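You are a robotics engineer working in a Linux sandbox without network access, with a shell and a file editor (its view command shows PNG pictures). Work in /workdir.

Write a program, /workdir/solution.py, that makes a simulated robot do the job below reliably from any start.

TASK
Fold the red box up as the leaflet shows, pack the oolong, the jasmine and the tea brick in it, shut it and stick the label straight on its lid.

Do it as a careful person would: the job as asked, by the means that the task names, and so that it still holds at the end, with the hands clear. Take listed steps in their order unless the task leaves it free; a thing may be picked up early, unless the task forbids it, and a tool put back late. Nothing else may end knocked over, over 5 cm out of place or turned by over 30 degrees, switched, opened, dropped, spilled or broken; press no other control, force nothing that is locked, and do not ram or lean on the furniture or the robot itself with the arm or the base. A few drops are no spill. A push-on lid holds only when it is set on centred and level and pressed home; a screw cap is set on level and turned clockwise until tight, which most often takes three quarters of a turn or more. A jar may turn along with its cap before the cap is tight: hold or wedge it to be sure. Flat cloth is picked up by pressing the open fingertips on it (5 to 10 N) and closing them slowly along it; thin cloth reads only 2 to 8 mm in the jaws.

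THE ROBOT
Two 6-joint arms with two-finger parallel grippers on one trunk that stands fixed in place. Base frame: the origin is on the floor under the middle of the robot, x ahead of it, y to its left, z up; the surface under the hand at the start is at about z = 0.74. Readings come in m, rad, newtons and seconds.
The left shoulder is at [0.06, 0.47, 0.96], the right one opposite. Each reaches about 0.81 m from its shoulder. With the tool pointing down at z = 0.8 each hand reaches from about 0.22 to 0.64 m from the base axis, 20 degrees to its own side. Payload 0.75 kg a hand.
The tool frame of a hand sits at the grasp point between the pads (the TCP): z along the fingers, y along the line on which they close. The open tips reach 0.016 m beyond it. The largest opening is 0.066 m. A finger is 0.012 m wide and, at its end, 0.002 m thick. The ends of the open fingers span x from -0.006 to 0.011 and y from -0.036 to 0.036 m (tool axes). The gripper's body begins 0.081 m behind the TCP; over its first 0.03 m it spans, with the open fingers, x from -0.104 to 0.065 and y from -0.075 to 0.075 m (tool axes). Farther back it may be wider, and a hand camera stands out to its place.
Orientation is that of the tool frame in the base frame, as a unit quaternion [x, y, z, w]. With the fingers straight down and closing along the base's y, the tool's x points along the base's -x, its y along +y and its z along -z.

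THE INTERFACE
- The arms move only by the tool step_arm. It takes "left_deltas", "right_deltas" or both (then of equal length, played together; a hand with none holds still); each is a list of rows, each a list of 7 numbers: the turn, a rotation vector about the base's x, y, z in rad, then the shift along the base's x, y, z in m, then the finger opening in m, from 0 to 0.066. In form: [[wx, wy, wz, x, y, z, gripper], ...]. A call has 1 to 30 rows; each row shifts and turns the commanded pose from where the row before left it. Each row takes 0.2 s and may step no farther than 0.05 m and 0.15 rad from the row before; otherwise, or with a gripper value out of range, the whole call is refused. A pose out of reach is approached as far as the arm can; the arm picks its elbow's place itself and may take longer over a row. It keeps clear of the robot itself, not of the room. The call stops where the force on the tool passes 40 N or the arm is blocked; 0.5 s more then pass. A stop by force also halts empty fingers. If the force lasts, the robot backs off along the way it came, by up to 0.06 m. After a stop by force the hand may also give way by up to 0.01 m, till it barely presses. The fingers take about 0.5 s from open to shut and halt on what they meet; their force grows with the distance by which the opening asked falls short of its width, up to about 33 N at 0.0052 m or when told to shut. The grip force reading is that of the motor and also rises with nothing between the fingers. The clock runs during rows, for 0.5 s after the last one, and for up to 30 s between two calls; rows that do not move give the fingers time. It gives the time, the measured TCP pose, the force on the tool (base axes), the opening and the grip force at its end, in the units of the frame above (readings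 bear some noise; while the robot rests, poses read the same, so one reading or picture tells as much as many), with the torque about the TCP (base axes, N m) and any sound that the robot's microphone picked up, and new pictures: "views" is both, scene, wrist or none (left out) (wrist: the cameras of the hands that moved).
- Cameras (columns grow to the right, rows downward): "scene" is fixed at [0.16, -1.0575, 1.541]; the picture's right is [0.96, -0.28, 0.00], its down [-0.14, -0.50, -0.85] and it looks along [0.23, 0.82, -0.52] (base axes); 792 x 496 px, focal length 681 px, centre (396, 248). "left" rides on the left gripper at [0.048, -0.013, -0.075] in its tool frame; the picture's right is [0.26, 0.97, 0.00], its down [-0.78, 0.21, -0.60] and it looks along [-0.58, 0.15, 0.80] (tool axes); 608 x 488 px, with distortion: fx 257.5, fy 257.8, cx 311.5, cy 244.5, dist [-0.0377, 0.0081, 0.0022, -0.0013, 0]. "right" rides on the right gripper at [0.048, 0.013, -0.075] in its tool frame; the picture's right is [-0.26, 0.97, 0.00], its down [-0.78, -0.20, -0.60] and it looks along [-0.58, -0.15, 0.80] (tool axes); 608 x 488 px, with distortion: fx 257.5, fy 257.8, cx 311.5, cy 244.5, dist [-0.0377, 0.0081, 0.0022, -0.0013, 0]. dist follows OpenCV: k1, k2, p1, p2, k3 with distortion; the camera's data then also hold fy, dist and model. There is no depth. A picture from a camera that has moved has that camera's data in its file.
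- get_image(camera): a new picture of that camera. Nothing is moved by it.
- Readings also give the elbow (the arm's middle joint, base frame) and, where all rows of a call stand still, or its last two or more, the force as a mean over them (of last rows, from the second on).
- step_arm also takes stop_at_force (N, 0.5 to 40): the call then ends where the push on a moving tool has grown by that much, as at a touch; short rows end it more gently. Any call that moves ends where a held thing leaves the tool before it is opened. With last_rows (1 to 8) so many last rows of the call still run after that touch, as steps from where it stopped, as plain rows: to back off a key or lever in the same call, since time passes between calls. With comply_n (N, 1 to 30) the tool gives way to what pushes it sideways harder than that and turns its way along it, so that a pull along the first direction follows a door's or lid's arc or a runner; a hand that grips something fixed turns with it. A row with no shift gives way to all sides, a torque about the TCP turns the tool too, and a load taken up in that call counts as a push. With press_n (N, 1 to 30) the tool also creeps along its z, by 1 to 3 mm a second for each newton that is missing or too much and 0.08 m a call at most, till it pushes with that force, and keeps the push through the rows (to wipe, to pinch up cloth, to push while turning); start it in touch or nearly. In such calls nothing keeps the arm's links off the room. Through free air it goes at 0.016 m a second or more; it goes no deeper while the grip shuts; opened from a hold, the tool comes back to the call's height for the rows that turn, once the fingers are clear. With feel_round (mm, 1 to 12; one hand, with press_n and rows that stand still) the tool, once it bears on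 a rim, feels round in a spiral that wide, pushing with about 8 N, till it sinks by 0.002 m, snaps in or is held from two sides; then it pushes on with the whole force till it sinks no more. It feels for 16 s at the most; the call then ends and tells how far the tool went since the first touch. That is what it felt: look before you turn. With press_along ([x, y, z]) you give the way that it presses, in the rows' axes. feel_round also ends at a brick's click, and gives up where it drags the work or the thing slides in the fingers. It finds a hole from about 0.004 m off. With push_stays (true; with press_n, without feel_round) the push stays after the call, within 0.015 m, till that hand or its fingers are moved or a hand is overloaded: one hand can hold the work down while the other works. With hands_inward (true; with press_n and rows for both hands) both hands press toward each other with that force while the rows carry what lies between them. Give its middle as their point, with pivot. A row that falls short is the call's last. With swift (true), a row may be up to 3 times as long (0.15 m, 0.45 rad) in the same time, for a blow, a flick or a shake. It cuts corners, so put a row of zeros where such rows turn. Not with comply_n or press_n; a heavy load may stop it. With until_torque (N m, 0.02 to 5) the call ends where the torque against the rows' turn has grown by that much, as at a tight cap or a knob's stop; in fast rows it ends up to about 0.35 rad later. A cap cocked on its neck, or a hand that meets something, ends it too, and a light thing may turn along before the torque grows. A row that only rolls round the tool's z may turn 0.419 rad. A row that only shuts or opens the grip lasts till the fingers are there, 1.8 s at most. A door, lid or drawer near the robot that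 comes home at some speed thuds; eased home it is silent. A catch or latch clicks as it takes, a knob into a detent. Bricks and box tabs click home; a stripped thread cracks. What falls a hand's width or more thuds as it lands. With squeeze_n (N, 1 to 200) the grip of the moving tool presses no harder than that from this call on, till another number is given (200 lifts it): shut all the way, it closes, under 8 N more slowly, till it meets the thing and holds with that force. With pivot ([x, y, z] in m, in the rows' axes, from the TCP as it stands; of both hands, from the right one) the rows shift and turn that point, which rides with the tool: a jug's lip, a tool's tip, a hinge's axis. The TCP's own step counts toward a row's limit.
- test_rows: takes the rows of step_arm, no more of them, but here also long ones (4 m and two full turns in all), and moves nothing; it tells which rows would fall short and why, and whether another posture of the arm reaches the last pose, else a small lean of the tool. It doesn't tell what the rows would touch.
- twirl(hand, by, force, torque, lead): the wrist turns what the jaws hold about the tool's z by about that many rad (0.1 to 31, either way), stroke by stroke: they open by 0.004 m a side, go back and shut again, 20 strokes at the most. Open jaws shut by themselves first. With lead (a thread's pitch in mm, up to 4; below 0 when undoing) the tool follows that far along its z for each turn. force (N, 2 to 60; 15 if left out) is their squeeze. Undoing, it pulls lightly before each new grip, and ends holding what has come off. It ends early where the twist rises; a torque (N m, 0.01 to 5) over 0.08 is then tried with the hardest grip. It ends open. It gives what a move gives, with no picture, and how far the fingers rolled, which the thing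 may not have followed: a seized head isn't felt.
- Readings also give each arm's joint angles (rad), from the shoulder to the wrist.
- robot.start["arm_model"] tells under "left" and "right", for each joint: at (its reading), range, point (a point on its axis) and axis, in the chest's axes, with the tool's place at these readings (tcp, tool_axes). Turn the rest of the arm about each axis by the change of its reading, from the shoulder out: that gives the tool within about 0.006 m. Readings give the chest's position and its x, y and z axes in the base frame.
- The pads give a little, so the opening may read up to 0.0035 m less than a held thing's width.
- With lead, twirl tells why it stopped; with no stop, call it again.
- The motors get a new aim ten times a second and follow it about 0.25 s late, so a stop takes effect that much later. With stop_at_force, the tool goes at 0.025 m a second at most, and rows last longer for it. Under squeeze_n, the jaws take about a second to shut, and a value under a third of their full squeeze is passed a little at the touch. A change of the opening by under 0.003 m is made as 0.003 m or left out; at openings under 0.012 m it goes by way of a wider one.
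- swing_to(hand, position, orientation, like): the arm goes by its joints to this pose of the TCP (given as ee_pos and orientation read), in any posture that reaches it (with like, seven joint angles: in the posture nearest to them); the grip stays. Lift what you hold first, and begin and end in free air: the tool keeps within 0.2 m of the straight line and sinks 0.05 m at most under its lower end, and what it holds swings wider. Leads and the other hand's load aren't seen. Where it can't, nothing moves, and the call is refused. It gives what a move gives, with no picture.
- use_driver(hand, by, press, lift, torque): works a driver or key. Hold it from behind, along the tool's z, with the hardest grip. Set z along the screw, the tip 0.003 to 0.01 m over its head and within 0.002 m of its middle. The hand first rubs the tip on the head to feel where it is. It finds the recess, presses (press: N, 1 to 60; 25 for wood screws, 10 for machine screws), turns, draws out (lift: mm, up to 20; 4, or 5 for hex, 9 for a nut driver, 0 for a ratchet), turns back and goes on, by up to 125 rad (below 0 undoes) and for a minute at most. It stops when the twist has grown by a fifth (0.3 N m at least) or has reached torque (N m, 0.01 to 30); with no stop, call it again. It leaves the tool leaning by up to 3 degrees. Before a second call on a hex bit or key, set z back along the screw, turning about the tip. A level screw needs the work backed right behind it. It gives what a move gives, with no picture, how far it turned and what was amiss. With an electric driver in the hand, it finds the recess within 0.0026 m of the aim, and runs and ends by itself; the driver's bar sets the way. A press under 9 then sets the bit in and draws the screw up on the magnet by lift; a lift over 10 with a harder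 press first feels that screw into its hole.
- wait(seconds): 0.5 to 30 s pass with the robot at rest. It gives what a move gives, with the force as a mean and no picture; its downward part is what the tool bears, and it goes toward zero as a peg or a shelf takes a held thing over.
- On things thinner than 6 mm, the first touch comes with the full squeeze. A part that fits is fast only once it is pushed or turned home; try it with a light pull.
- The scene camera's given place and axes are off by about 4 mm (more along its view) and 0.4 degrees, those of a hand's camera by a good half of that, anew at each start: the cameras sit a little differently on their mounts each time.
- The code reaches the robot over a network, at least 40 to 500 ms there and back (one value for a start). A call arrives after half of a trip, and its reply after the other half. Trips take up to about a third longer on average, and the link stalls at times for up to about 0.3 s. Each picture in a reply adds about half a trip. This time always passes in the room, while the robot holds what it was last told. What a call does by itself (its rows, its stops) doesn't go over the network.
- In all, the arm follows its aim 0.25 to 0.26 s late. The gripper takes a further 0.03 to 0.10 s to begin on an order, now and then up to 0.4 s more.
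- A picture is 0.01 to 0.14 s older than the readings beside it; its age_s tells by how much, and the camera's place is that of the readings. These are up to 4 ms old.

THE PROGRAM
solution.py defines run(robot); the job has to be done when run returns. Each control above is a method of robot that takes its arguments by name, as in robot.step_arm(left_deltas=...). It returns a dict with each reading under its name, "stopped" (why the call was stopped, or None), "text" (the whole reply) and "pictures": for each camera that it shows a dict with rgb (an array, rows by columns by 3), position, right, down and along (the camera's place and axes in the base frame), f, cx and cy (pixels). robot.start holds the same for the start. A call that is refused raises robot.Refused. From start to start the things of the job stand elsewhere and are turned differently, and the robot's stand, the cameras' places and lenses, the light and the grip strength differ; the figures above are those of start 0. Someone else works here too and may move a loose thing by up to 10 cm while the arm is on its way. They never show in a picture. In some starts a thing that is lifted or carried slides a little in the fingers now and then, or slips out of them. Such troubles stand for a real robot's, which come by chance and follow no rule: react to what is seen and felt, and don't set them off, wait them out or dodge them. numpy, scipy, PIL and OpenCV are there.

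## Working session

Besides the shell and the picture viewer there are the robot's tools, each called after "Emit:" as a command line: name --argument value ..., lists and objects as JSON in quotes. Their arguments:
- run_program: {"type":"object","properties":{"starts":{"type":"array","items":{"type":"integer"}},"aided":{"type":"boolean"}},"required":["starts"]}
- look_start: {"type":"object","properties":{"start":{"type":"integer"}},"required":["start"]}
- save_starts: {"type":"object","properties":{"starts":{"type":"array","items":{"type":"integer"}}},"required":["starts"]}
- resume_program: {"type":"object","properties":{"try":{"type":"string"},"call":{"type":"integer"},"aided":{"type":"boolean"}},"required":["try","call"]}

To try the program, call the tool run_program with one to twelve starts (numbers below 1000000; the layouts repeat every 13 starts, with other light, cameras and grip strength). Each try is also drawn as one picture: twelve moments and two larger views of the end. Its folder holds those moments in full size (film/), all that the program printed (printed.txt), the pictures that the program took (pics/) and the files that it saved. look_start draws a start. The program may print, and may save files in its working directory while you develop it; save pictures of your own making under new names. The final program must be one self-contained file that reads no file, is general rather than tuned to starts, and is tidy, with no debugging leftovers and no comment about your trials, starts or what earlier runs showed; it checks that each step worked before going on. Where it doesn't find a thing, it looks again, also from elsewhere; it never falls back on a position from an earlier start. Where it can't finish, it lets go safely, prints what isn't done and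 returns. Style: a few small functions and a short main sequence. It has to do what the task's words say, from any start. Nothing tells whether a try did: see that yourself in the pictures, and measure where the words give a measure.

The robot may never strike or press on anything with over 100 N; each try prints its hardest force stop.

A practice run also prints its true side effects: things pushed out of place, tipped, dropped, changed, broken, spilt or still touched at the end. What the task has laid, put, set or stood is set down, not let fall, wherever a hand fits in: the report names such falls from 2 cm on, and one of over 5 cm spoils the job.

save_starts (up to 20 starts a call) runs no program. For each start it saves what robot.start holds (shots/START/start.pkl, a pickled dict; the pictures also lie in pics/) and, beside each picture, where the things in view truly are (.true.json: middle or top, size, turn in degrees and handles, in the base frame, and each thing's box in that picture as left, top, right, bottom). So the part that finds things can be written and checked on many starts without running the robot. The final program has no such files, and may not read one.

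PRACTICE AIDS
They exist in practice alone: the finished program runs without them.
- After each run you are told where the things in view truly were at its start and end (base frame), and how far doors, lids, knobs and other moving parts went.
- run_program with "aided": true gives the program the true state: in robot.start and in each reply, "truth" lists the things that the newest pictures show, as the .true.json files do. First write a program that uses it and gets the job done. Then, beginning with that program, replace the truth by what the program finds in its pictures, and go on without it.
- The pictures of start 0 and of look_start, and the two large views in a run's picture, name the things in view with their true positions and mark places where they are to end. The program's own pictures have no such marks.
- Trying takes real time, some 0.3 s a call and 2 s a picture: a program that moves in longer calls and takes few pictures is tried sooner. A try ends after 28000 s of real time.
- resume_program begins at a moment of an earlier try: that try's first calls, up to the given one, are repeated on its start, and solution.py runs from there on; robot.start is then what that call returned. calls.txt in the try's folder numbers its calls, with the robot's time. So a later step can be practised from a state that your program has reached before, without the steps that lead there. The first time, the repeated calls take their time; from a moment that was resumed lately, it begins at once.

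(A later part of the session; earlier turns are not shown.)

```bash
cd /workdir && ls && wc -l *.py && cat core.py
```

```text
an1.py
an2.py
an3.py
an4.py
an5.py
an6.py
an7.py
base.py
cal.pkl
chk.py
core.py
dev.py
e.py
geo.py
job.py
kin.py
mk.sh
mont.py
pics
pr.sh
rect.py
room.py
runs
shots
solution.py
start0
sv.sh
t.py
t2.py
v
vis.py
    13 an1.py
    22 an2.py
    30 an3.py
    23 an4.py
    15 an5.py
    41 an6.py
    19 an7.py
    36 base.py
    53 chk.py
   253 core.py
    67 dev.py
    11 e.py
    84 geo.py
   201 job.py
    23 kin.py
    14 mont.py
    33 rect.py
    88 room.py
   829 solution.py
    43 t.py
    16 t2.py
   129 vis.py
  2043 total
import numpy as np, time, pickle, cv2
from scipy.spatial.transform import Rotation as Rot
from scipy.sparse.csgraph import dijkstra
np.set_printoptions(precision=1,suppress=True,linewidth=200)
TABLE=0.74
OPEN=0.066
UP=np.array([0,0,1.])
def rx(a): c,s=np.cos(a),np.sin(a); return np.array([[1,0,0],[0,c,-s],[0,s,c]])
def ry(a): c,s=np.cos(a),np.sin(a); return np.array([[c,0,s],[0,1,0],[-s,0,c]])
def rz(a): c,s=np.cos(a),np.sin(a); return np.array([[c,-s,0],[s,c,0],[0,0,1]])
def expm(w): return cv2.Rodrigues(np.asarray(w,float))[0]
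def logm(R): return Rot.from_matrix(R).as_rotvec()
def wrap(a): return (a+np.pi)%(2*np.pi)-np.pi
def unit(v): v=np.asarray(v,float); return v/np.linalg.norm(v)
def frame(z,x):
    z=unit(z); x=np.array(x,float); x=unit(x-z*(x@z))
    return np.c_[x,np.cross(z,x),z]
def framey(z,y):
    z=unit(z); y=np.array(y,float); y=unit(y-z*(y@z))
    return np.c_[np.cross(y,z),y,z]
class Failed(Exception): pass
# ---------------------------------------------------------------- arms
L1,L2,L3,BEND=np.hypot(0.06,0.3),0.3,0.1997,np.arctan2(0.06,0.3)
TOOL=np.array([[0,0,1.],[0,1,0],[-1,0,0]])
TIP=np.array([0.0035,0,0.016])
LO=np.array([-3.03,-1.8,0.3,-3.03,-1.8,-3.03]); HI=np.array([3.03,1.19,3.08,3.03,2.17,3.03])
def fk(side,q):
    R=rz(-side*q[0])@ry(q[1]); p=np.array([0.06,0.47*side,0.96])+R@np.array([0.06,0,0.3])
    R=R@ry(q[2]-np.pi/2); p=p+R[:,0]*L2
    R=R@rx(-side*q[3])@ry(q[4])@rx(-side*q[5]); p=p+R[:,0]*L3
    return p,R@TOOL
def ik(side,p,R,near):
    w=p-R[:,2]*L3-np.array([0.06,0.47*side,0.96])
    r=np.hypot(w[0],w[1]); c=(r*r+w[2]**2-L1*L1-L2*L2)/(2*L1*L2)
    if c>1: return None
    e=np.arccos(c)
    q0=-side*np.arctan2(w[1],w[0]); q1=np.arctan2(r,w[2])-np.arctan2(L2*np.sin(e),L1+L2*c)-BEND; q2=e+BEND
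    M=(rz(-side*q0)@ry(q1+q2-np.pi/2)).T@R@TOOL.T
    b=np.arccos(np.clip(M[0,0],-1,1)); a=-side*np.arctan2(M[1,0],-M[2,0]); g=-side*np.arctan2(M[0,1],M[0,2])
    sols=[q for q in (np.array([q0,q1,q2,a,b,g]),np.array([q0,q1,q2,wrap(a+np.pi),-b,wrap(g+np.pi)])) if (q>LO).all() and (q<HI).all()]
    return min(sols,key=lambda q:np.abs(q-near).sum()) if sols else None
def levers(side,q):
    """How the fingertips move with each joint, 6 by 3."""
    def tip(q): p,R=fk(side,q); return p+R@TIP
    p=tip(q)
    return np.array([(tip(q+d*1e-4)-p)/1e-4 for d in np.eye(6)])
def _slab(*rows): return np.array([(x,y,z) for z,x0,x1,y0,y1 in rows for x in (x0,x1) for y in (y0,y1)])/1000
FINGER=[_slab((17,-2,9.5,-1,4),(-9,-11,14.5,1,15)),_slab((-9,-11,14.5,1,15),(-45,-20,21,3,34),(-66,-20,21,3,36))]
SAG=np.array([0,0.035,0.04,0.06,0.012,0])
STIFF=np.array([43,265,227,10.4,37.1,10.4])
class Arm:
    def __init__(s,rig,name,side):
        s.rig,s.name,s.side=rig,name,side
        s.block=slice(0,15) if side>0 else slice(15,30)
        s.read(rig.robot.start)
        s.cmd=fk(side,s.q+SAG*levers(side,s.q)[:,2])
        s.dead=np.array([3,17,6.5,4,4,4])*1e-3; s.bias=np.zeros(6); s.way=np.zeros(6)
        s.aim=s.q.copy(); s.lead=s.q.copy(); s.grip=OPEN; s.push=np.zeros(3); s.load=0.
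    def read(s,r):
        s.q=np.delete(r[s.name+'_joint angles'],2); s.width=r[s.name+'_gripper_width']; s.force=np.array(r[s.name+'_wrist_force']); s.torque=np.array(r.get(s.name+'_ft_torque',[0,0,0]))
    def tool(s,q,x=None):
        c=(s.rig.x if x is None else x)[s.block]; p,R=fk(s.side,q+c[:6])
        return p+c[6:9],R
    def tip(s,q=None):
        p,R=s.tool(s.q if q is None else q)
        return p+R@TIP,R
    def solve(s,p,R,near=None):
        c=s.rig.x[s.block]; q=ik(s.side,p-R@TIP-c[6:9],R,s.aim if near is None else near)
        return None if q is None else q-c[:6]
    def plan(s,poses,step,turn,joint):
        """Joint aims and openings, one a row, through the given fingertip poses."""
        out=[]; q=s.aim; g0=s.grip; F0=s.push
        for pose in poses:
            p,R=pose[:2]; g=pose[2] if len(pose)>2 and pose[2] is not None else g0; F=np.array(pose[3],float) if len(pose)>3 else np.zeros(3); p0,R0=s.tip(q); w=logm(R@R0.T)
            end=s.solve(p,R,pose[4] if len(pose)>4 else q)
            if end is None: raise Failed(f'the {s.name} hand cannot reach {np.round(p*1000)}')
            if joint:
                n=int(np.ceil(max(np.abs(end-q)[:3].sum()*0.5/step,np.abs(end-q)[3:].max()/0.15,1)))
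                fine=[s.tip(q+(end-q)*f) for f in np.linspace(0,1,n+1)]
                n=int(np.ceil(n*max(1,max(np.linalg.norm(logm(a[1]@b[1].T)) for a,b in zip(fine,fine[1:]))/turn)))
                qs=[q+(end-q)*(k+1)/n for k in range(n)]
            else:
                n=int(np.ceil(max(np.linalg.norm(p-p0)/step,np.linalg.norm(w)/turn,np.linalg.norm(F-F0)/3,1e-3))); qs=[]
                for k in range(n):
                    f=(k+1)/n; q=s.solve(p0+(p-p0)*f,expm(w*f)@R0,q)
                    if q is None: raise Failed(f'the {s.name} hand cannot get to {np.round(p*1000)}')
                    qs.append(q)
            out+=[(a,g0+(g-g0)*(k+1)/n,F0+(F-F0)*(k+1)/n) for k,a in enumerate(qs)]; q=qs[-1]; g0=g; F0=F
        return out
    def follow(s,q,poses):
        """The joint angles along the poses from q on, or None where the wrist cannot follow them."""
        qs=[q]
        for a,b in zip(poses,poses[1:]):
            w=logm(b[1]@a[1].T); n=int(np.linalg.norm(w)/.12)+1
            for f in np.arange(1,n+1)/n:
                qs.append(s.solve(a[0]+f*(b[0]-a[0]),expm(f*w)@a[1],qs[-1]))
                if qs[-1] is None or np.abs(qs[-1]-qs[-2]).max()>1: return None
        qs=np.array(qs)
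        return qs if (qs>LO).all() and (qs<HI).all() else None
    def postures(s,poses):
        q=s.solve(*poses[0][:2])
        return [] if q is None else [qs for qs in (s.follow(q,poses),s.follow(flipped(q),poses)) if qs is not None]
    def posture(s,poses):
        """Joint angles for the first pose from which the wrist can follow the rest without turning over."""
        options=s.postures(poses)
        if not options: raise Failed(f'the {s.name} hand cannot make the move from {np.round(poses[0][0]*1000)}')
        return min(options,key=lambda qs:np.abs(qs[0]-s.aim).sum()+3*(qs[0,4]<0)+20*max(0,np.abs(qs[:,[3,5]]).max()-2.75))[0]
    def swing(s,q):
        """By the joints to q, which also gives the arm a known command again."""
        J=levers(s.side,q); s.way=np.sign(q-s.q); p,R=fk(s.side,q+SAG*J[:,2]+s.bias+s.dead*s.way)
        r=s.rig.robot.swing_to(hand=s.name,position=p.tolist(),orientation=Rot.from_matrix(R).as_quat().tolist(),like=np.insert(q,2,0).tolist())
        s.read(r); s.cmd,s.aim,s.lead,s.push=(p,R),q.copy(),q.copy(),np.zeros(3)
        if r['stopped']: s.resync(); raise Failed(f'the {s.name} hand met something on its way')
        if getattr(s.rig,'loud',0): print('    swing',np.degrees(q),np.degrees(s.q))
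    def row(s,q,g,F):
        """One row of step_arm, led by the joints' friction and sag."""
        J=levers(s.side,q); lead=q+J@F/STIFF
        s.way=np.clip(s.way+(lead-s.lead)/0.0015,-1,1); s.aim,s.lead,s.grip,s.push=q,lead,g,F
        p,R=fk(s.side,lead+SAG*J[:,2]+s.bias+s.dead*s.way)
        w,d=logm(R@s.cmd[1].T),p-s.cmd[0]
        w*=min(1,0.149/max(np.linalg.norm(w),1e-9)); d*=min(1,0.049/max(np.linalg.norm(d),1e-9))
        s.cmd=(s.cmd[0]+d,expm(w)@s.cmd[1])
        return [*w,*d,float(np.clip(g,0,OPEN))]
    def resync(s):
        s.cmd=fk(s.side,s.q+SAG*levers(s.side,s.q)[:,2]); s.aim=s.q.copy(); s.lead=s.q.copy(); s.push=np.zeros(3); s.way[:]=0
    def learn(s):
        e=s.aim-s.q
        if np.abs(e[[3,5]]).max()>0.025 and abs(s.q[4])<0.45: e[[3,5]]=0
        e=np.clip(e,-0.015,0.015)*(np.abs(s.way)>0.99)
        s.bias+=0.6*e; s.dead=np.clip(s.dead+0.2*e*s.way,0.001,0.025)
    def at(s,u,v,w): return s.rig.at(-s.side*u,v,w)
    def dir(s,u,v,w): return s.rig.box()[0]@unit([-s.side*u,v,w])
    def pose(s,point,back,camera,grip=None,push=(0,0,0)):
        return s.at(*point),frame(-s.dir(*back),s.dir(*camera)),grip,s.dir(*push)*np.linalg.norm(push) if any(push) else np.zeros(3)
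    def error(s): return s.tip()[0]-s.tip(s.aim)[0]
class Rig:
    def __init__(s,robot):
        s.robot=robot; s.reply=robot.start
        arm=[0.02,0.01,0.012,0.045,0.025,0.04]+[0.004]*3+[0.0025]*3+[0.003]*3
        s.x=np.zeros(39); s.P=np.diag(np.array(arm*2+[0.006]*3+[0.006]*3+[0.02,0.02,0.1])**2)
        s.left,s.right=Arm(s,'left',1),Arm(s,'right',-1); s.arms=(s.left,s.right)
        s.ang={}; s.fixed={}
    def other(s,a): return s.left if a is s.right else s.right
    def call(s,**k):
        s.reply=r=s.robot.step_arm(views='none',**k)
        for a in s.arms: a.read(r)
        if r['stopped']:
            print('STOPPED',r['stopped'])
            for a in s.arms:
                if a.name+'_deltas' in k: a.resync()
        for a in s.arms:
            if abs(a.q[3]-a.aim[3])>2.4: print('FLIPPED',a.name); a.aim,a.lead=flipped(a.aim),flipped(a.lead)
        if getattr(s,'loud',0): print('   ',s.robot.n,*[f"{a.name[0]} F{a.force@s.box()[0]} T{np.array(r[a.name+'_ft_torque'])@s.box()[0]*100} w{a.width*1000:.1f} g{r[a.name+'_finger_force']} p{s.local(a.tip()[0])} e{a.error()@s.box()[0]*1000} r{np.degrees(logm(a.tip()[1]@a.tip(a.aim)[1].T))@s.box()[0]}" for a in s.arms if a.name+'_deltas' in k])
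        if 'click' in r['text']: s.clicks=getattr(s,'clicks',0)+1
        if 'sound' in r['text'] or 'heard' in r['text']: print('SOUND',[l for l in r['text'].split('\n') if 'sound' in l or 'heard' in l])
        return r
    def move(s,paths,step=0.025,turn=0.11,joint=False,free=True,hold=0,**opts):
        plans={a:a.plan(p if isinstance(p,list) else [p],step,turn,joint) for a,p in paths.items()}
        n=max(map(len,plans.values()))+hold
        for k in range(0,n,30):
            if s.call(**{a.name+'_deltas':[a.row(*p[min(i,len(p)-1)]) for i in range(k,min(n,k+30))] for a,p in plans.items()},**opts)['stopped']: return False
        if free:
            for a in plans: a.learn()
        return True
    def settle(s,a,tol=0.0012,tries=3):
        for _ in range(tries):
            if np.linalg.norm(a.error())<tol: break
            e=a.aim-a.q; a.way=np.where(np.abs(e)>0.0015,np.sign(e),a.way*0.5)
            s.call(**{a.name+'_deltas':[a.row(a.aim,a.grip,a.push)]}); a.learn()
    # ------------------------------------------------------------ seeing
    def box(s,x=None):
        b=(s.x if x is None else x)[36:]
        return rz(b[2]),np.array([b[0],b[1],TABLE+CARD/2])
    def at(s,u,v,w=0.):
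        R,t=s.box()
        return t+R@np.array([u,v,w])/1000-UP*CARD/2
    def local(s,p):
        R,t=s.box()
        return (p-t+UP*CARD/2)@R*1000
    def camera(s,view,x):
        if view.arm is None: return view.p0+x[30:33],expm(x[33:36])@view.R0
        a=view.arm; c=x[a.block]; p0,R0=fk(a.side,view.q); p,R=a.tool(view.q,x)
        return p+R@((view.p0-p0)@R0+c[9:12]),R@expm(c[12:15])@R0.T@view.R0
    def look(s,arm=None,pic=None):
        name=arm.name if arm else 'scene'
        if pic is None:
            r=s.robot.get_image(camera=name); pic=r['pictures'][name]; s.truth=r.get('truth')
        v=View(pic); v.arm=arm; v.q=arm.q.copy() if arm else None; v.p0,v.R0=v.p,v.R
        v.p,v.R=s.camera(v,s.x)
        if arm:
            p,R=arm.tool(v.q)
            for k in (1,-1):
                for part in FINGER:
                    hull=cv2.convexHull(v.project(p+((part+[0,arm.width/2,0])*[1,k,1])@R.T).astype(np.int32))
                    cv2.fillConvexPoly(v.hidden,hull,1)
        v.classify()
        return v
    def match(s,views,box,ang):
        """How much of the red in the views a box in this place and fold accounts for."""
        poses=panel_poses(ang); R,t=s.box(np.r_[s.x[:36],box])
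        return np.mean([(v.kind*cover(v,v.R.T@R,(t-v.p)@v.R,poses)).sum()/max((v.kind>0).sum(),200) for v in views])
    def search(s,views,box,free,reach):
        names=list(free); x=np.r_[box,[s.ang.get(n,0.) for n in names]]; x0=x.copy(); spread=np.array([free[n] for n in names],float)
        def score(x): return s.match(views,x[:3],{**s.ang,**dict(zip(names,x[3:]))})-0.002*np.sum(((x-x0)[3:]/spread)**2)
        step=np.r_[reach,reach,reach/0.12,spread]; best=score(x)
        while step[0]>0.0008:
            start=x
            for d in np.diag(step):
                for y in (x+d,x-d):
                    c=score(y)
                    if c>best: x,best=y,c; break
            if x is start: step/=2
            elif (c:=score(2*x-start))>best: x,best=2*x-start,c
        return best,x[:3],dict(zip(names,x[3:]))
    def jacobian(s,fun):
        y=fun(s.x)
        return y,np.stack([(fun(s.x+d*1e-5)-y)/1e-5 for d in np.eye(len(s.x))],1)
    def update(s,H,S,dy,C):
        K=s.P@H.T@np.linalg.inv(S); s.x=s.x+K@dy; s.P=s.P-K@(S-C)@K.T
    def loosen(s,shift,turn):
        s.P[36:,36:]+=np.diag([shift,shift,turn])**2
    def track(s,view,free={},commit=True):
        view.p,view.R=s.camera(view,s.x); Rb,tb=s.box()
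        A0,o0=view.R.T@Rb,(tb-view.p)@view.R
        def rel(x):
            (p,R),(Rb,tb)=s.camera(view,x),s.box(x); D=R.T@Rb@A0.T
            return np.r_[logm(D),(tb-p)@R-D@o0]
        _,H=s.jacobian(rel)
        S=H@s.P@H.T+np.diag([0.005]*3+[0.0008]*3 if view.arm else [0.0003]*3+[0.0003]*3)**2
        f=fit_box(view,A0,o0,S,s.ang,free)
        if f and commit and f['n']>=30:
            s.update(H,S,f['x'][:6],f['cov'][:6,:6]); s.ang=f['ang']; view.p,view.R=s.camera(view,s.x)
        return f
    def fit_fingers(s,view):
        a=view.arm; f=np.linspace(.15,.85,8)[:,None]; P=[]; side=[]
        for k in (1,-1):
            A,B=np.array([8.4,32.4*k,16]),np.array([-1,32.4*k,16]); O=A+[0,2.9*k,0]
            for p,q in ((O+[5.1,10.7*k,-25],O),(A,B),(B,B+[-9.2,2.6*k,-25])): P.append(p+f*(q-p)); side.append(k)
        P=np.array(P)/1000
        def pixels(x):
            p,R=a.tool(view.q,x); c,Rc=s.camera(view,x)
            return view.pix((p+P@R.T-c)@Rc)
        px=pixels(s.x); t=px[:,-1]-px[:,0]; t*=(np.array(side)/np.linalg.norm(t,axis=1))[:,None]
        N=np.repeat(np.c_[-t[:,1],t[:,0]],len(f),0); px=px.reshape(-1,2)
        y,H=s.jacobian(lambda x:(pixels(x).reshape(-1,2)*N).sum(1)); S0=H@s.P@H.T; r=np.zeros(len(y))
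        for reach in (22,12,6,3):
            d=np.arange(-reach,reach+.1,.5); L=px[:,None]+N[:,None]*(r[:,None]+d)[...,None]
            b0,b1=sample(view.bright,L-N[:,None]),sample(view.bright,L+N[:,None]); sc=(b1-b0)*(b0<90)
            z=r+d[sc.argmax(1)]
            for c in (reach,reach/2,reach/4):
                noise=np.diag(np.where(sc.max(1)>12,1.+(c/3)**2,1e6)*(1+((z-r)/c)**2)**2); r=S0@np.linalg.solve(S0+noise,z)
        K=s.P@H.T@np.linalg.inv(S0+noise); s.x=s.x+K@z; s.P=s.P-K@H@s.P
        return int((np.abs(z-r)<1).sum())
```

```bash
cd /workdir && cat geo.py job.py e.py
```

```text
W3=np.array([0,0,1.])
def cs(deg): return np.cos(np.radians(deg)),np.sin(np.radians(deg))
def crease_pose(a,heel,out,cam,skew,angle,width,lift=0.,grip=None,push=0.):
    """One fingertip at heel, the other one width away on a panel that has risen by angle."""
    out,cam=np.array(out,float),np.array(cam,float); c,s=cs(angle); ck,sk=cs(skew)
    span=out*c+W3*s; normal=W3*c-out*s
    point=np.array([*heel,2.6+lift])+span*width/2+normal*4.7*abs(sk)
    return a.pose(point,normal*ck+cam*sk,cam,width/1000 if grip is None else grip,(0,0,-push))
def astride(a,panel,ang,point,slant,cam,grip,away=0.,push=(0,0,0)):
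    """The fingers on either face of a panel, the tips at point, the hand lying in its plane."""
    R,t=panel_poses(ang)[panel]; c,s=cs(slant); back=R@[c,s,0]
    return a.pose(R@[*point,0]+t*1000+W3*1.3+back*away,back,cam*(R@[-s,c,0]),grip,push)
def ear_pose(a,v,wall,ear,grip,away=0.,push=(0,0,0),slant=28,point=(112,78)):
    name,panel=('back','bearR') if v>0 else ('front','fearR')
    return astride(a,panel,{name:wall,panel:ear},(point[0],v*point[1]),v*slant,-v,grip,away,push)
def att(az,tilt,roll):
    """A hand's back and camera directions: it leans by tilt toward az; at roll 0 the camera is on its low side."""
    M=rz(np.radians(az))@ry(np.radians(tilt))@rz(np.radians(roll))
    return M[:,2],M[:,0]
def hold_pose(a,u,v,lean,lift=0.,push=0.):
    return a.pose((u,v,5+lift),*att(*lean),.004,(0,0,-push))
def ear_point(v,ear,clear=5.5,r=33,z=18):
    c,s=cs(ear)
    return (90+r*c+clear*s,v*(54-r*s+clear*c),z)
def mix(a,b,f): return np.add(a,np.subtract(b,a)*np.clip(f,0,1))
def ear_poses(a,v,angles,P):
    out=[]
    for t in angles:
        c,s=cs(t)
        out.append(a.pose(ear_point(v,t,z=P[0]),*att(*mix(P[1:4],P[4:7],t/146)),0.,(-s,-v*c,0)))
    return out
def side_pose(a,u,z,tilt,width,tip=0):
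    """Across the side wall, leaning outward by tilt; u and z place the outer fingertip if tip is 1."""
    c,s=cs(tilt); d=-tip*width/2
    return a.pose((u+c*d,-22,z-s*d),(s,-.1,c),(.1*s,1,.1*c),width/1000)
def side_grip(a,outer,top,inner,width=0,r=28):
    R,t=panel_poses({'outerR':outer,'topR':top,'innerR':inner})['innerR']; u,_,z=R[:,0]*(151+r)+t*1000
    return side_pose(a,u,z+1.3,90-outer-top-inner,width)
CATCH=((208,6,46),(193,6,42),(186,13,36),(176,21,28),(164,27,18),(155,29,12))
RAISE=((0,0,84),(30,3,55),(60,5,30),(88,5,13))
EAR_LEAN={1:(20,-5,37,124,-8,42,82),-1:(22,10,35,60,10,40,78)}
def lid_pose(a,grip,away=0.,push=0.,slant=62,cam=1,z=88):
    c,s=cs(slant)
    return a.pose((68+s*away,52,z+c*away),(s,0,c),(c*cam,0,-s*cam),grip,(0,0,-push))
def poke_pose(a,u,z,push=0.):
    """Closed fingertips inside the box, reaching across to the far side wall."""
    c,s=cs(31)
    return a.pose((-u,-14,z),(s,-.11,c),(0,1,0),0.,(-push,0,0))
def fork_pose(a,u,z,lean=66,push=(0,0,0),width=44,roll=36):
    """From outside: the lower fingertip at u and z on the side wall, the upper finger over its ridge."""
    (c,s),(cr,sr)=cs(lean),cs(roll); low,v=np.array([c,0,-s]),np.array([0,1.,0])
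    return a.pose(np.array([u,-8,z])-(cr*low-sr*v)*width/2,(s,0,c),cr*v+sr*low,width/1000,push)
FORK=((175,36),(150,36),(125,37),(105,38),(95,38))
POKE=((57,72),(57,48),(58,36),(63,26),(70,20))
def flap_poses(a,panel,point,angles,leans,ang={},clear=5.5):
    """Closed fingertips that push a flap round by its printed face; the hand's attitude goes through leans."""
    out=[]; leans=np.array(leans,float)
    for t in angles:
        R,o=panel_poses({'back':90,**ang,panel:t})[panel]
        lean=[np.interp(t,np.linspace(0,146,len(leans)),k) for k in leans.T]
        out.append(a.pose(R@[*point,-clear]+o*1000+W3*1.3,*att(*lean),0.,R[:,2]))
    return out
WING_LEAN=((10,68,90),(-40,68,130))
TUCK_LEAN=((-55,19,45),(-95,37,160))
def tuck_grip(a,tuck,grip,away=0.):
    R,o=panel_poses({'back':90,'tuck':tuck})['tuck']; back=att(-62,62,0)[0]; back=unit(back-R[:,2]*(back@R[:,2])*.6)
    return a.pose(R@[25,230,0]+o*1000+W3*1.3+back*away,back,np.cross(back,-R[:,2]),grip)
def corner_pose(a,lid,width=28,steep=33,slant=15,away=0.,push=0.):
    """Astride a wing's crease: one fingertip on the lid, the other one on the wing."""
    R,o=panel_poses({'back':90,'lid':lid})['lid']; (c,s),(ck,sk)=cs(steep),cs(slant)
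    back,across=R@[c*ck,sk,-s*ck],R@[s,0,c]
    return a.pose(R@[62,174,-1.3]+o*1000+W3*1.3+across*width/2+back*away,back,CAM*np.cross(across,back),width/1000,(0,0,-push))
CAM=1
def guide_pose(a,lid,tuck,clear=5):
    R,o=panel_poses({'back':90,'lid':lid,'tuck':tuck})['tuck']
    return a.pose(R@[25,226,-clear]+o*1000+W3*1.3,*att(*GUIDE),0.)
GUIDE=(-70,50,120)
def press_pose(a,u,v,z,push=0.): return a.pose((u,v,z),*att(*PRESS),0.,(0,0,-push))
PRESS=(-30,12,60)
def held_pose(xy,z,toward,grip,lean=20):
    """The grasp of a thing that stands at xy; the hand leans toward that bearing, its camera on top."""
    c,s=cs(lean); out=np.array([np.cos(toward),np.sin(toward),0]); back=UP*c+out*s
    return np.array([*xy[:2],TABLE+z])-out*s*.006,frame(-back,UP*s-out*c),grip
SLOTS={'tea brick':(44,0),'oolong':(-3,19),'jasmine':(-42,-17)}
def rest_pose(a): return a.pose((205,-60,160),*att(-20,4,-10),OPEN)
def rest(g,*arms):
    for a in arms: travel(g,a,rest_pose(a))
def backed(pose,d): return (pose[0]-pose[1][:,2]*d,*pose[1:3])
def raised(pose,d): return (pose[0]+UP*d,*pose[1:3])
def opened(pose,grip): return (*pose[:2],grip)
def own(a,name): return name+a.name[0].upper()
def report(g,tag,fs,free):
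    t=true_box(g.truth); A=true_angles(g.truth)
    print('  ',tag,[f and (f['n'],round(f['rms'],1)) for f in fs],*[f"{k}={g.ang.get(k,0):.0f}/{A.get(k,np.nan):.0f}" for k in free],'' if t is None else (g.x[36:]-t)*1000)
def see(g,*arms,**free):
    fs=[]
    for a in arms:
        p=g.local(a.tip()[0]); v=g.look(a); f=g.track(v,free); fs.append(f); d=g.local(a.tip()[0])-p
        if np.abs(d).max()>2.5: print('   see moved',a.name[0],d)
        if f: cv2.imwrite(f'o{g.robot.n:03d}.png',overlay(v,f['A'],f['o'],f['ang']))
    if any(not f or f['n']<40 or f['rms']>1.25 for f in fs): report(g,'see',fs,free)
def locate(g,*arms,**free):
    views=[]; T=[]
    for a in arms: views.append(g.look(a)); T+=g.truth or []
    g.truth=T
    score,box,ang=g.search(views,g.x[36:],free,.016)
    g.x[36:]=box; g.ang.update(ang); g.loosen(.004,.03); fs=[]
    for v in views:
        f=g.track(v,{n:4 for n in free}); fs.append(f)
        if f: cv2.imwrite(f'o{g.robot.n:03d}{v.arm.name[0] if v.arm else "s"}.png',overlay(v,f['A'],f['o'],f['ang']))
    report(g,f'locate {score:.2f}',fs,free)
def lever_up(g,arms,name,edge,span,out,cam,skew,angle):
    """Pin the card with one finger and roll the panel up by its edge with the other."""
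    heel=np.array(edge)-np.array(out[:2])*span; roll={a:-3.5 for a in arms}
    def pose(turn,width,**k): return {a:crease_pose(a,heel,out,cam,skew,roll[a]+turn,width,**k) for a in arms}
    def path(way,**k): return g.move({a:[w[a] for w in way] for a in arms},**k)
    wide=span+4; tight=(span-8)/1000
    for a in arms: travel(g,a,pose(0,wide,lift=60)[a],[pose(k,wide)[a] for k in (0,angle)])
    locate(g,*arms)
    g.move(pose(0,wide,lift=22),step=.015); see(g,*arms)
    g.move(pose(0,wide,lift=8),step=.004)
    for a in arms: g.settle(a)
    g.move(pose(0,wide,lift=1,push=11),free=False)
    for _ in range(9):
        outer=[a for a in arms if a.torque@np.cross(UP,a.dir(*out))<.25]
        if not outer: break
        for a in outer: roll[a]+=.6
        g.move(pose(0,wide,lift=1,push=11),free=False)
    path([pose(k,span,lift=1,push=11,grip=tight) for k in (0,0,0,0,0,.5,1,2,4)],free=False,squeeze_n=6); w=np.array([a.width for a in arms])*1000
    path([pose(angle,span-3,lift=1,push=11,grip=tight)],free=False,turn=.06,squeeze_n=7,hold=3); g.robot.wait(seconds=6)
    print('  width',span,list(roll.values()),w,np.array([a.width for a in arms])*1000)
    path([pose(angle*.6,span-2,lift=1,push=8,grip=tight)],free=False,turn=.1)
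    path([pose(angle*.6,wide,lift=k) for k in (2,6,30)],free=False,step=.012,squeeze_n=200)
    g.move(pose(0,wide,lift=60),step=.02,turn=.14)
    for a in arms: g.ang[own(a,name)]=20
    locate(g,*arms,**{own(a,name):10 for a in arms})
def hold(g,a,u,v,lean):
    travel(g,a,hold_pose(a,u,v,lean,90),[hold_pose(a,u,v,lean)]); see(g,a)
    g.move({a:hold_pose(a,u,v,lean,8)},step=.015); g.move({a:hold_pose(a,u,v,lean,0,11)},free=False)
def let_go(g,a):
    p,R=a.tip(a.aim); g.move({a:[(p+UP*.002,R),(p+UP*.09,R)]},free=False,step=.02); rest(g,a)
def sweep(g,a,poses,limit,force=0.):
    """Push along the poses with as much force as it takes to keep up with them."""
    for p,R,grip,n in poses:
        if not g.move({a:(p,R,grip,n*force)},free=False,step=.012): raise Failed(f'the {a.name} hand was stopped')
        J=levers(a.side,a.q)@n; lag=-a.error()@n
        force=float(np.clip(force+lag/(J@(J/STIFF)),0,limit)); print(f'   lag {lag*1000:.1f} f {force:.1f}',end='')
    print()
    return force
def wall_names(a,v): return ('back',own(a,'bear')) if v>0 else ('front',own(a,'fear'))
def low_pose(a,v,wall,grip,away=0.): return ear_pose(a,v,wall,46-wall/12,grip,away,slant=15 if v>0 else 6,point=(113,80))
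OVER=((56,22),(75,13),(90,5),(105,-5),(120,-14),(135,-21),(149,-27))
def high_pose(a,v,wall,grip,away=0.,push=0.): return ear_pose(a,v,wall,np.interp(wall,*zip(*OVER)),grip,away,(0,0,-push),34 if v>0 else 27,(116,84))
def crease_ear(g,a,v): lever_up(g,[a],'bear' if v>0 else 'fear',(138.5,71*v),56,(1,0,0),(0,-1,0),22 if v>0 else 12,42)
def lift_wall(g,a,v):
    name,ear=wall_names(a,v); top=64 if v>0 else 54
    travel(g,a,low_pose(a,v,0,.044,50),[low_pose(a,v,w,0) for w in (0,30,top)]); see(g,a,**{ear:4})
    g.move({a:low_pose(a,v,0,.044,20)},step=.012); see(g,a,**{ear:4})
    g.move({a:low_pose(a,v,0,.044,2)},step=.008)
    g.move({a:low_pose(a,v,0,0)},free=False,hold=2,squeeze_n=200); print('  width',a.width)
    g.move({a:[low_pose(a,v,w,0) for w in np.linspace(0,top,5)]},free=False,turn=.08); g.robot.wait(seconds=6); truth(g,'lifted',g.other(a))
    g.move({a:low_pose(a,v,top*.62,0)},free=False,turn=.08)
    g.move({a:low_pose(a,v,top*.62,.04)},free=False,hold=1); g.move({a:low_pose(a,v,top*.62,.04,55)},step=.015)
    g.ang[name]=top*.55; g.ang[ear]=24; locate(g,a,**{name:8,ear:5})
def turn_wall(g,a,v):
    name,ear=wall_names(a,v); b=g.other(a)
    travel(g,a,high_pose(a,v,56,.056,55),[high_pose(a,v,w,0) for w,_ in OVER]); see(g,a,**{name:4,ear:4})
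    g.move({a:high_pose(a,v,50,.056,20)},step=.012); see(g,a,**{name:4,ear:4})
    g.move({a:high_pose(a,v,50,.056)},step=.008); g.move({a:high_pose(a,v,56,0)},free=False,hold=2,squeeze_n=200); print('  width',a.width)
    g.ang[name]=56; let_go(g,b)
    g.move({a:[high_pose(a,v,w,0,push=4) for w,_ in OVER[1:]]},free=False,turn=.09); g.robot.wait(seconds=12); truth(g,'over',b)
    g.move({a:[high_pose(a,v,w,0) for w,_ in OVER[:1:-1]]},free=False,turn=.12)
    g.move({a:high_pose(a,v,90,.05)},free=False,hold=1); g.move({a:high_pose(a,v,90,.05,60)},step=.015)
    g.ang[name]=85; g.ang[ear]=0; rest(g,a); locate(g,*g.arms,**{name:8,ear:6})
def finger(a,xy,z,push=(0,0,0)):
    return np.array([*xy[:2],TABLE+z]),frame([.05,-.12*a.side,-1],[-.5,a.side,0]),.004,np.array(push,float)
def drag(g,points,goal):
    """Press a fingertip of each hand on the card and move it to goal."""
    b0=g.x[36:].copy(); pivot=np.array([0,.04,0]); d=np.array(goal)-b0
    def spot(p,f):
        c0,c1=(np.r_[b[:2],0]+rz(b[2])@pivot for b in (b0,goal))
        return c0+f*(c1-c0)+rz(b0[2]+f*d[2])@(np.r_[p,0]/1000-pivot)
    press=dict(free=False,press_n=3,press_along=[0,0,-1])
    for a,p in points.items(): travel(g,a,finger(a,spot(p,0),.05))
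    g.move({a:finger(a,spot(p,0),.011) for a,p in points.items()},step=.015)
    g.move({a:finger(a,spot(p,0),.007) for a,p in points.items()},hold=3,**press)
    n=int(max(np.linalg.norm(spot(p,1)-spot(p,0)) for p in points.values())/.012)+1
    def pull(p,f): return 2*unit(spot(p,f)-spot(p,f-.02))
    g.move({a:[finger(a,spot(p,f),.007,pull(p,f)) for f in np.arange(1,n+1)/n] for a,p in points.items()},step=.02,**press)
    print('  lag',*[a.error()*1000 for a in points])
    g.move({a:finger(a,a.tip()[0],.06) for a in points},free=False,step=.012)
    for a in points: a.swing(a.solve(*finger(a,a.tip()[0],.1)[:2]))
    g.x[36:]=goal; rest(g,*g.arms); locate(g,*g.arms)
def grasp_pose(a,xy,z,yaw,lean,grip):
    home=unit([.06-xy[0],.47*a.side-xy[1],0]); c,s=cs(lean)
    return np.array([*xy[:2],TABLE+z]),framey(-UP*c-home*s,[-np.sin(yaw),np.cos(yaw),0]),grip
def park(g,a,name,to):
    x=g.things[name]; h=SIZE[name][2]; others=np.vstack([p for n,p in g.fixed.items() if n!=name])
    yaw=max(np.radians(range(0,360,30)),key=lambda y:merit(a,[grasp_pose(a,p,h-.022,y,0,OPEN) for p in (x,to)],others))
    travel(g,a,grasp_pose(a,x,h+.04,yaw,0,OPEN)); g.move({a:grasp_pose(a,x,h-.022,yaw,0,OPEN)},step=.012)
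    g.move({a:grasp_pose(a,x,h-.022,yaw,0,0)},free=False,hold=3,squeeze_n=20); print('  width',a.width)
    g.move({a:[grasp_pose(a,x,h-.012,yaw,0,0),grasp_pose(a,to,h-.012,yaw,0,0),grasp_pose(a,to,h-.023,yaw,0,0)]},free=False,step=.012)
    g.move({a:grasp_pose(a,to,h-.023,yaw,0,OPEN)},free=False,hold=2,squeeze_n=200); g.move({a:grasp_pose(a,to,h+.04,yaw,0,OPEN)}); put_down(g,name,to,0)
def fold_ear(g,a,v):
    name=wall_names(a,v)[1]; P=EAR_LEAN[v]; wall=wall_names(a,v)[0]
    first=ear_poses(a,v,[-32],P)[0]; arc=ear_poses(a,v,(0,25,50,75,95,115,132,146,146),P)
    travel(g,a,backed(first,.06),[first,*arc]); see(g,a,**{name:5,wall:3})
    g.move({a:first[:3]},step=.012)
    sweep(g,a,arc,6); g.robot.wait(seconds=8); truth(g,name,a)
    way=[p[:3] for p in ear_poses(a,v,(130,110,90,70,55),P)]
    g.move({a:way+[backed(way[-1],.07)]},free=False,step=.012); g.ang[name]=82; truth(g,name,a)
def raise_side(g,a):
    names=[own(a,n) for n in ('outer','top','inner')]
    catch=[side_pose(a,u,z,6,w,1) for u,z,w in CATCH]; up=[side_grip(a,*k) for k in RAISE]
    travel(g,a,raised(catch[0],.05),catch+up); see(g,a,**{names[2]:4})
    g.move({a:raised(catch[0],.006)},step=.012); g.settle(a)
    g.move({a:catch},step=.005,free=False); truth(g,'caught',a)
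    g.move({a:up[0]},free=False,hold=2,squeeze_n=200); print('  width',a.width)
    g.move({a:up[1:]},free=False,step=.01); g.robot.wait(seconds=6); truth(g,'raised',a)
    back=side_grip(a,58,3,24); g.move({a:[side_grip(a,72,4,18),back]},free=False,step=.012)
    g.move({a:opened(back,.05)},free=False,hold=1); g.move({a:raised(opened(back,.05),.045)})
    g.ang.update(zip(names,(50,3,25))); truth(g,'let',a)
def fold_side(g,a):
    b=g.other(a); hold_lid(g,b); raise_side(g,a); fork_side(g,a); release_lid(g,b); latch_side(g,a)
def stroke_pose(a,v,slant,z,grip,push=0.):
    c,s=cs(slant)
    return a.pose((90.5,v,z),(.03,-s,c),(0,c,s),grip,(0,0,-push))
def stroke(g,a,v,slant,z,to,push):
    """Draw a folded ear down between the pads, which pulls its wall upright."""
    g.move({a:stroke_pose(a,v,slant,z,.03)},step=.012); g.settle(a)
    g.move({a:stroke_pose(a,v,slant,z,.014)},free=False,hold=1); g.move({a:stroke_pose(a,v,slant,z,0)},free=False,hold=9,squeeze_n=4); print('  width',a.width)
    g.move({a:[stroke_pose(a,v,slant,to+2,0,5),stroke_pose(a,v,slant,to,0,push)]},free=False,step=.004); truth(g,'stroked',a)
def unstroke(g,a,v,slant,z):
    g.move({a:stroke_pose(a,v,slant,z,.03)},free=False,hold=2,squeeze_n=200)
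def hold_lid(g,a):
    travel(g,a,lid_pose(a,.05,75),[lid_pose(a,0)]); g.move({a:lid_pose(a,.05)},step=.015); g.settle(a)
    g.move({a:lid_pose(a,0)},free=False,hold=2,squeeze_n=200); print('  width',a.width); g.move({a:lid_pose(a,0,push=4)},free=False)
def release_lid(g,a):
    g.move({a:[lid_pose(a,0),lid_pose(a,.05),lid_pose(a,.05)]},free=False); g.move({a:lid_pose(a,.05,80)},step=.015)
def fork_side(g,a):
    names=[own(a,n) for n in ('outer','top','inner')]; way=[fork_pose(a,*k) for k in FORK]
    travel(g,a,backed(way[0],.03),way); see(g,a,**dict(zip(names,(6,3,6)))); g.move({a:way[0]}); g.settle(a)
    g.move({a:way[1:]},free=False,step=.008); truth(g,'upright',a)
    g.move({a:[fork_pose(a,94,28,push=(-1,0,-2)),fork_pose(a,94,22,push=(-1,0,-4))]},free=False,step=.004); truth(g,'fork',a)
    g.ang.update(zip(names,(90,25,85)))
def latch_side(g,a):
    b=g.other(a); way=[poke_pose(b,*k) for k in POKE]
    travel(g,b,raised(way[0],.03),way); g.move({b:way},free=False,step=.007); g.clicks=0; truth(g,'in',b)
    for down,side in ((10,1),(10,1),(11,2),(13,1),(13,3)):
        g.move({a:fork_pose(a,94,21,push=(-side,0,-4)),b:poke_pose(b,80,24,side)},free=False,step=.004); truth(g,'near',b)
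        g.move({a:fork_pose(a,93,18,push=(-side,0,-down)),b:poke_pose(b,83,11,side)},free=False,step=.002,hold=1); truth(g,'press',b)
        if g.clicks: break
        g.move({b:[poke_pose(b,76,13),poke_pose(b,74,24)],a:fork_pose(a,94,20,push=(0,0,-down))},free=False,step=.004)
    g.move({b:poke_pose(b,74,16),a:fork_pose(a,95,20,push=(0,0,-4))},free=False)
    g.move({b:[way[-1],way[1],raised(way[0],.04)]},free=False,step=.015); g.move({a:[fork_pose(a,99,30),fork_pose(a,150,55)]},free=False)
    g.ang.update(zip([own(a,n) for n in ('outer','top','inner')],(89.5,93,86)))
def pack(g,a,name):
    x=g.things[name]; l,w,h=SIZE[name]; z=h-.014 if l==w else .008; others=np.vstack([p for n,p in g.fixed.items() if n!=name])
    ways=np.radians(range(0,360,20)) if l==w else x[2]+np.array([0,np.pi])
    way=max(ways,key=lambda y:merit(a,[held_pose(x,k,y,OPEN) for k in (z,z+.06)],others))
    travel(g,a,held_pose(x,z+.05,way,OPEN)); g.move({a:held_pose(x,z,way,OPEN)},step=.012); g.settle(a)
    g.move({a:held_pose(x,z,way,0)},free=False,hold=4,squeeze_n=20); print('  width',a.width); del g.fixed[name]
    g.move({a:held_pose(x,z+.07,way,0)},free=False,step=.015); a.load=l/2+.005
    def over(dz,grip=0): return held_pose(g.at(*SLOTS[name],0),z+CARD+dz,g.x[38]-np.pi/2,grip)
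    def front(dz): return held_pose(g.at(SLOTS[name][0],-35),z+dz,g.x[38]-np.pi/2,0)
    travel(g,a,front(.085),[over(.085),over(0)]); see(g,a); g.move({a:[over(.07),over(.055)]}); g.settle(a); truth(g,'over',a); print('  width',a.width)
    g.move({a:over(-.001)},free=False,step=.01,hold=1); loose=a.width+.008
    g.move({a:over(-.001,loose)},free=False,hold=2,squeeze_n=200); g.move({a:over(.06,loose)},step=.015); a.load=0; truth(g,'set',a)
    print('  ',[(t['name'],g.local(np.array(t['centre'])).round(),t['yaw']) for t in g.truth if t['name'] in SIZE])
def fold_flap(g,a,panel,name,point,leans):
    def poses(*angles): return flap_poses(a,panel,point,angles,leans)
    first=poses(-30)[0]; arc=poses(0,25,50,75,95,115,132,146,146)
    travel(g,a,backed(first,.05),[first,*arc]); g.move({a:first[:3]},step=.012)
    sweep(g,a,arc,6); truth(g,name,a)
    way=[p[:3] for p in poses(130,110,90,70,55)]
    g.move({a:way+[backed(way[-1],.05)]},free=False,step=.012); g.ang[name]=80; truth(g,name,a)
def shut(g):
    L,R=g.arms; way=[corner_pose(L,*k) for k in CLOSE]
    travel(g,L,corner_pose(L,*CLOSE[0],grip=44,away=45),way); see(g,L,lid=5,tuck=6)
    g.move({L:way[:4]},free=False,step=.008); truth(g,'half',R)
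    g.move({L:way[4:6]},free=False,step=.006); truth(g,'entry',R)
    g.move({L:way[6]},free=False,step=.004); truth(g,'in',R); g.clicks=0
    g.move({L:[corner_pose(L,73,110,25,30,50),corner_pose(L,88,95,25,30,60)]},free=False,step=.005); truth(g,'down',R)
    g.move({L:corner_pose(L,91,92,25,30,60,push=12)},free=False,step=.005,hold=2); truth(g,'pressed',R)
    g.move({L:corner_pose(L,90,92,25,30,60,away=60)},free=False); g.ang.update(lid=90,tuck=90,wingL=90,wingR=90); truth(g,'off',R)
def run(robot):
    g=begin(robot); L,R=g.arms; g.loud=0
    for n in SLOTS: pack(g,L,n)
    rest(g,L); locate(g,L,R,lid=5); ckpt(g,'packed')
    hold_lid(g,R); fold_flap(g,L,'wingR','wingL',(115,166),WING_LEAN); fold_flap(g,L,'tuck','tuck',(25,236),TUCK_LEAN)
    travel(g,L,tuck_grip(L,80,.05,55),[tuck_grip(L,80,0)]); see(g,L,tuck=8); g.move({L:tuck_grip(L,g.ang['tuck'],.05)},step=.012)
    g.move({L:tuck_grip(L,g.ang['tuck'],0)},free=False,hold=2); print('  width',L.width); release_lid(g,R)
    fold_flap(g,R,'wingR','wingR',(115,166),WING_LEAN); rest(g,R)
    g.move({L:[tuck_grip(L,g.ang['tuck'],.05)]*2},free=False); g.move({L:tuck_grip(L,g.ang['tuck'],.05,60)}); rest(g,L)
    locate(g,L,R,lid=6,tuck=8,wingL=8,wingR=8); truth(g,'flaps'); ckpt(g,'flaps')
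    shut(g); rest(g,L); locate(g,L,R,lid=6); truth(g,'end'); ckpt(g,'shut')
```

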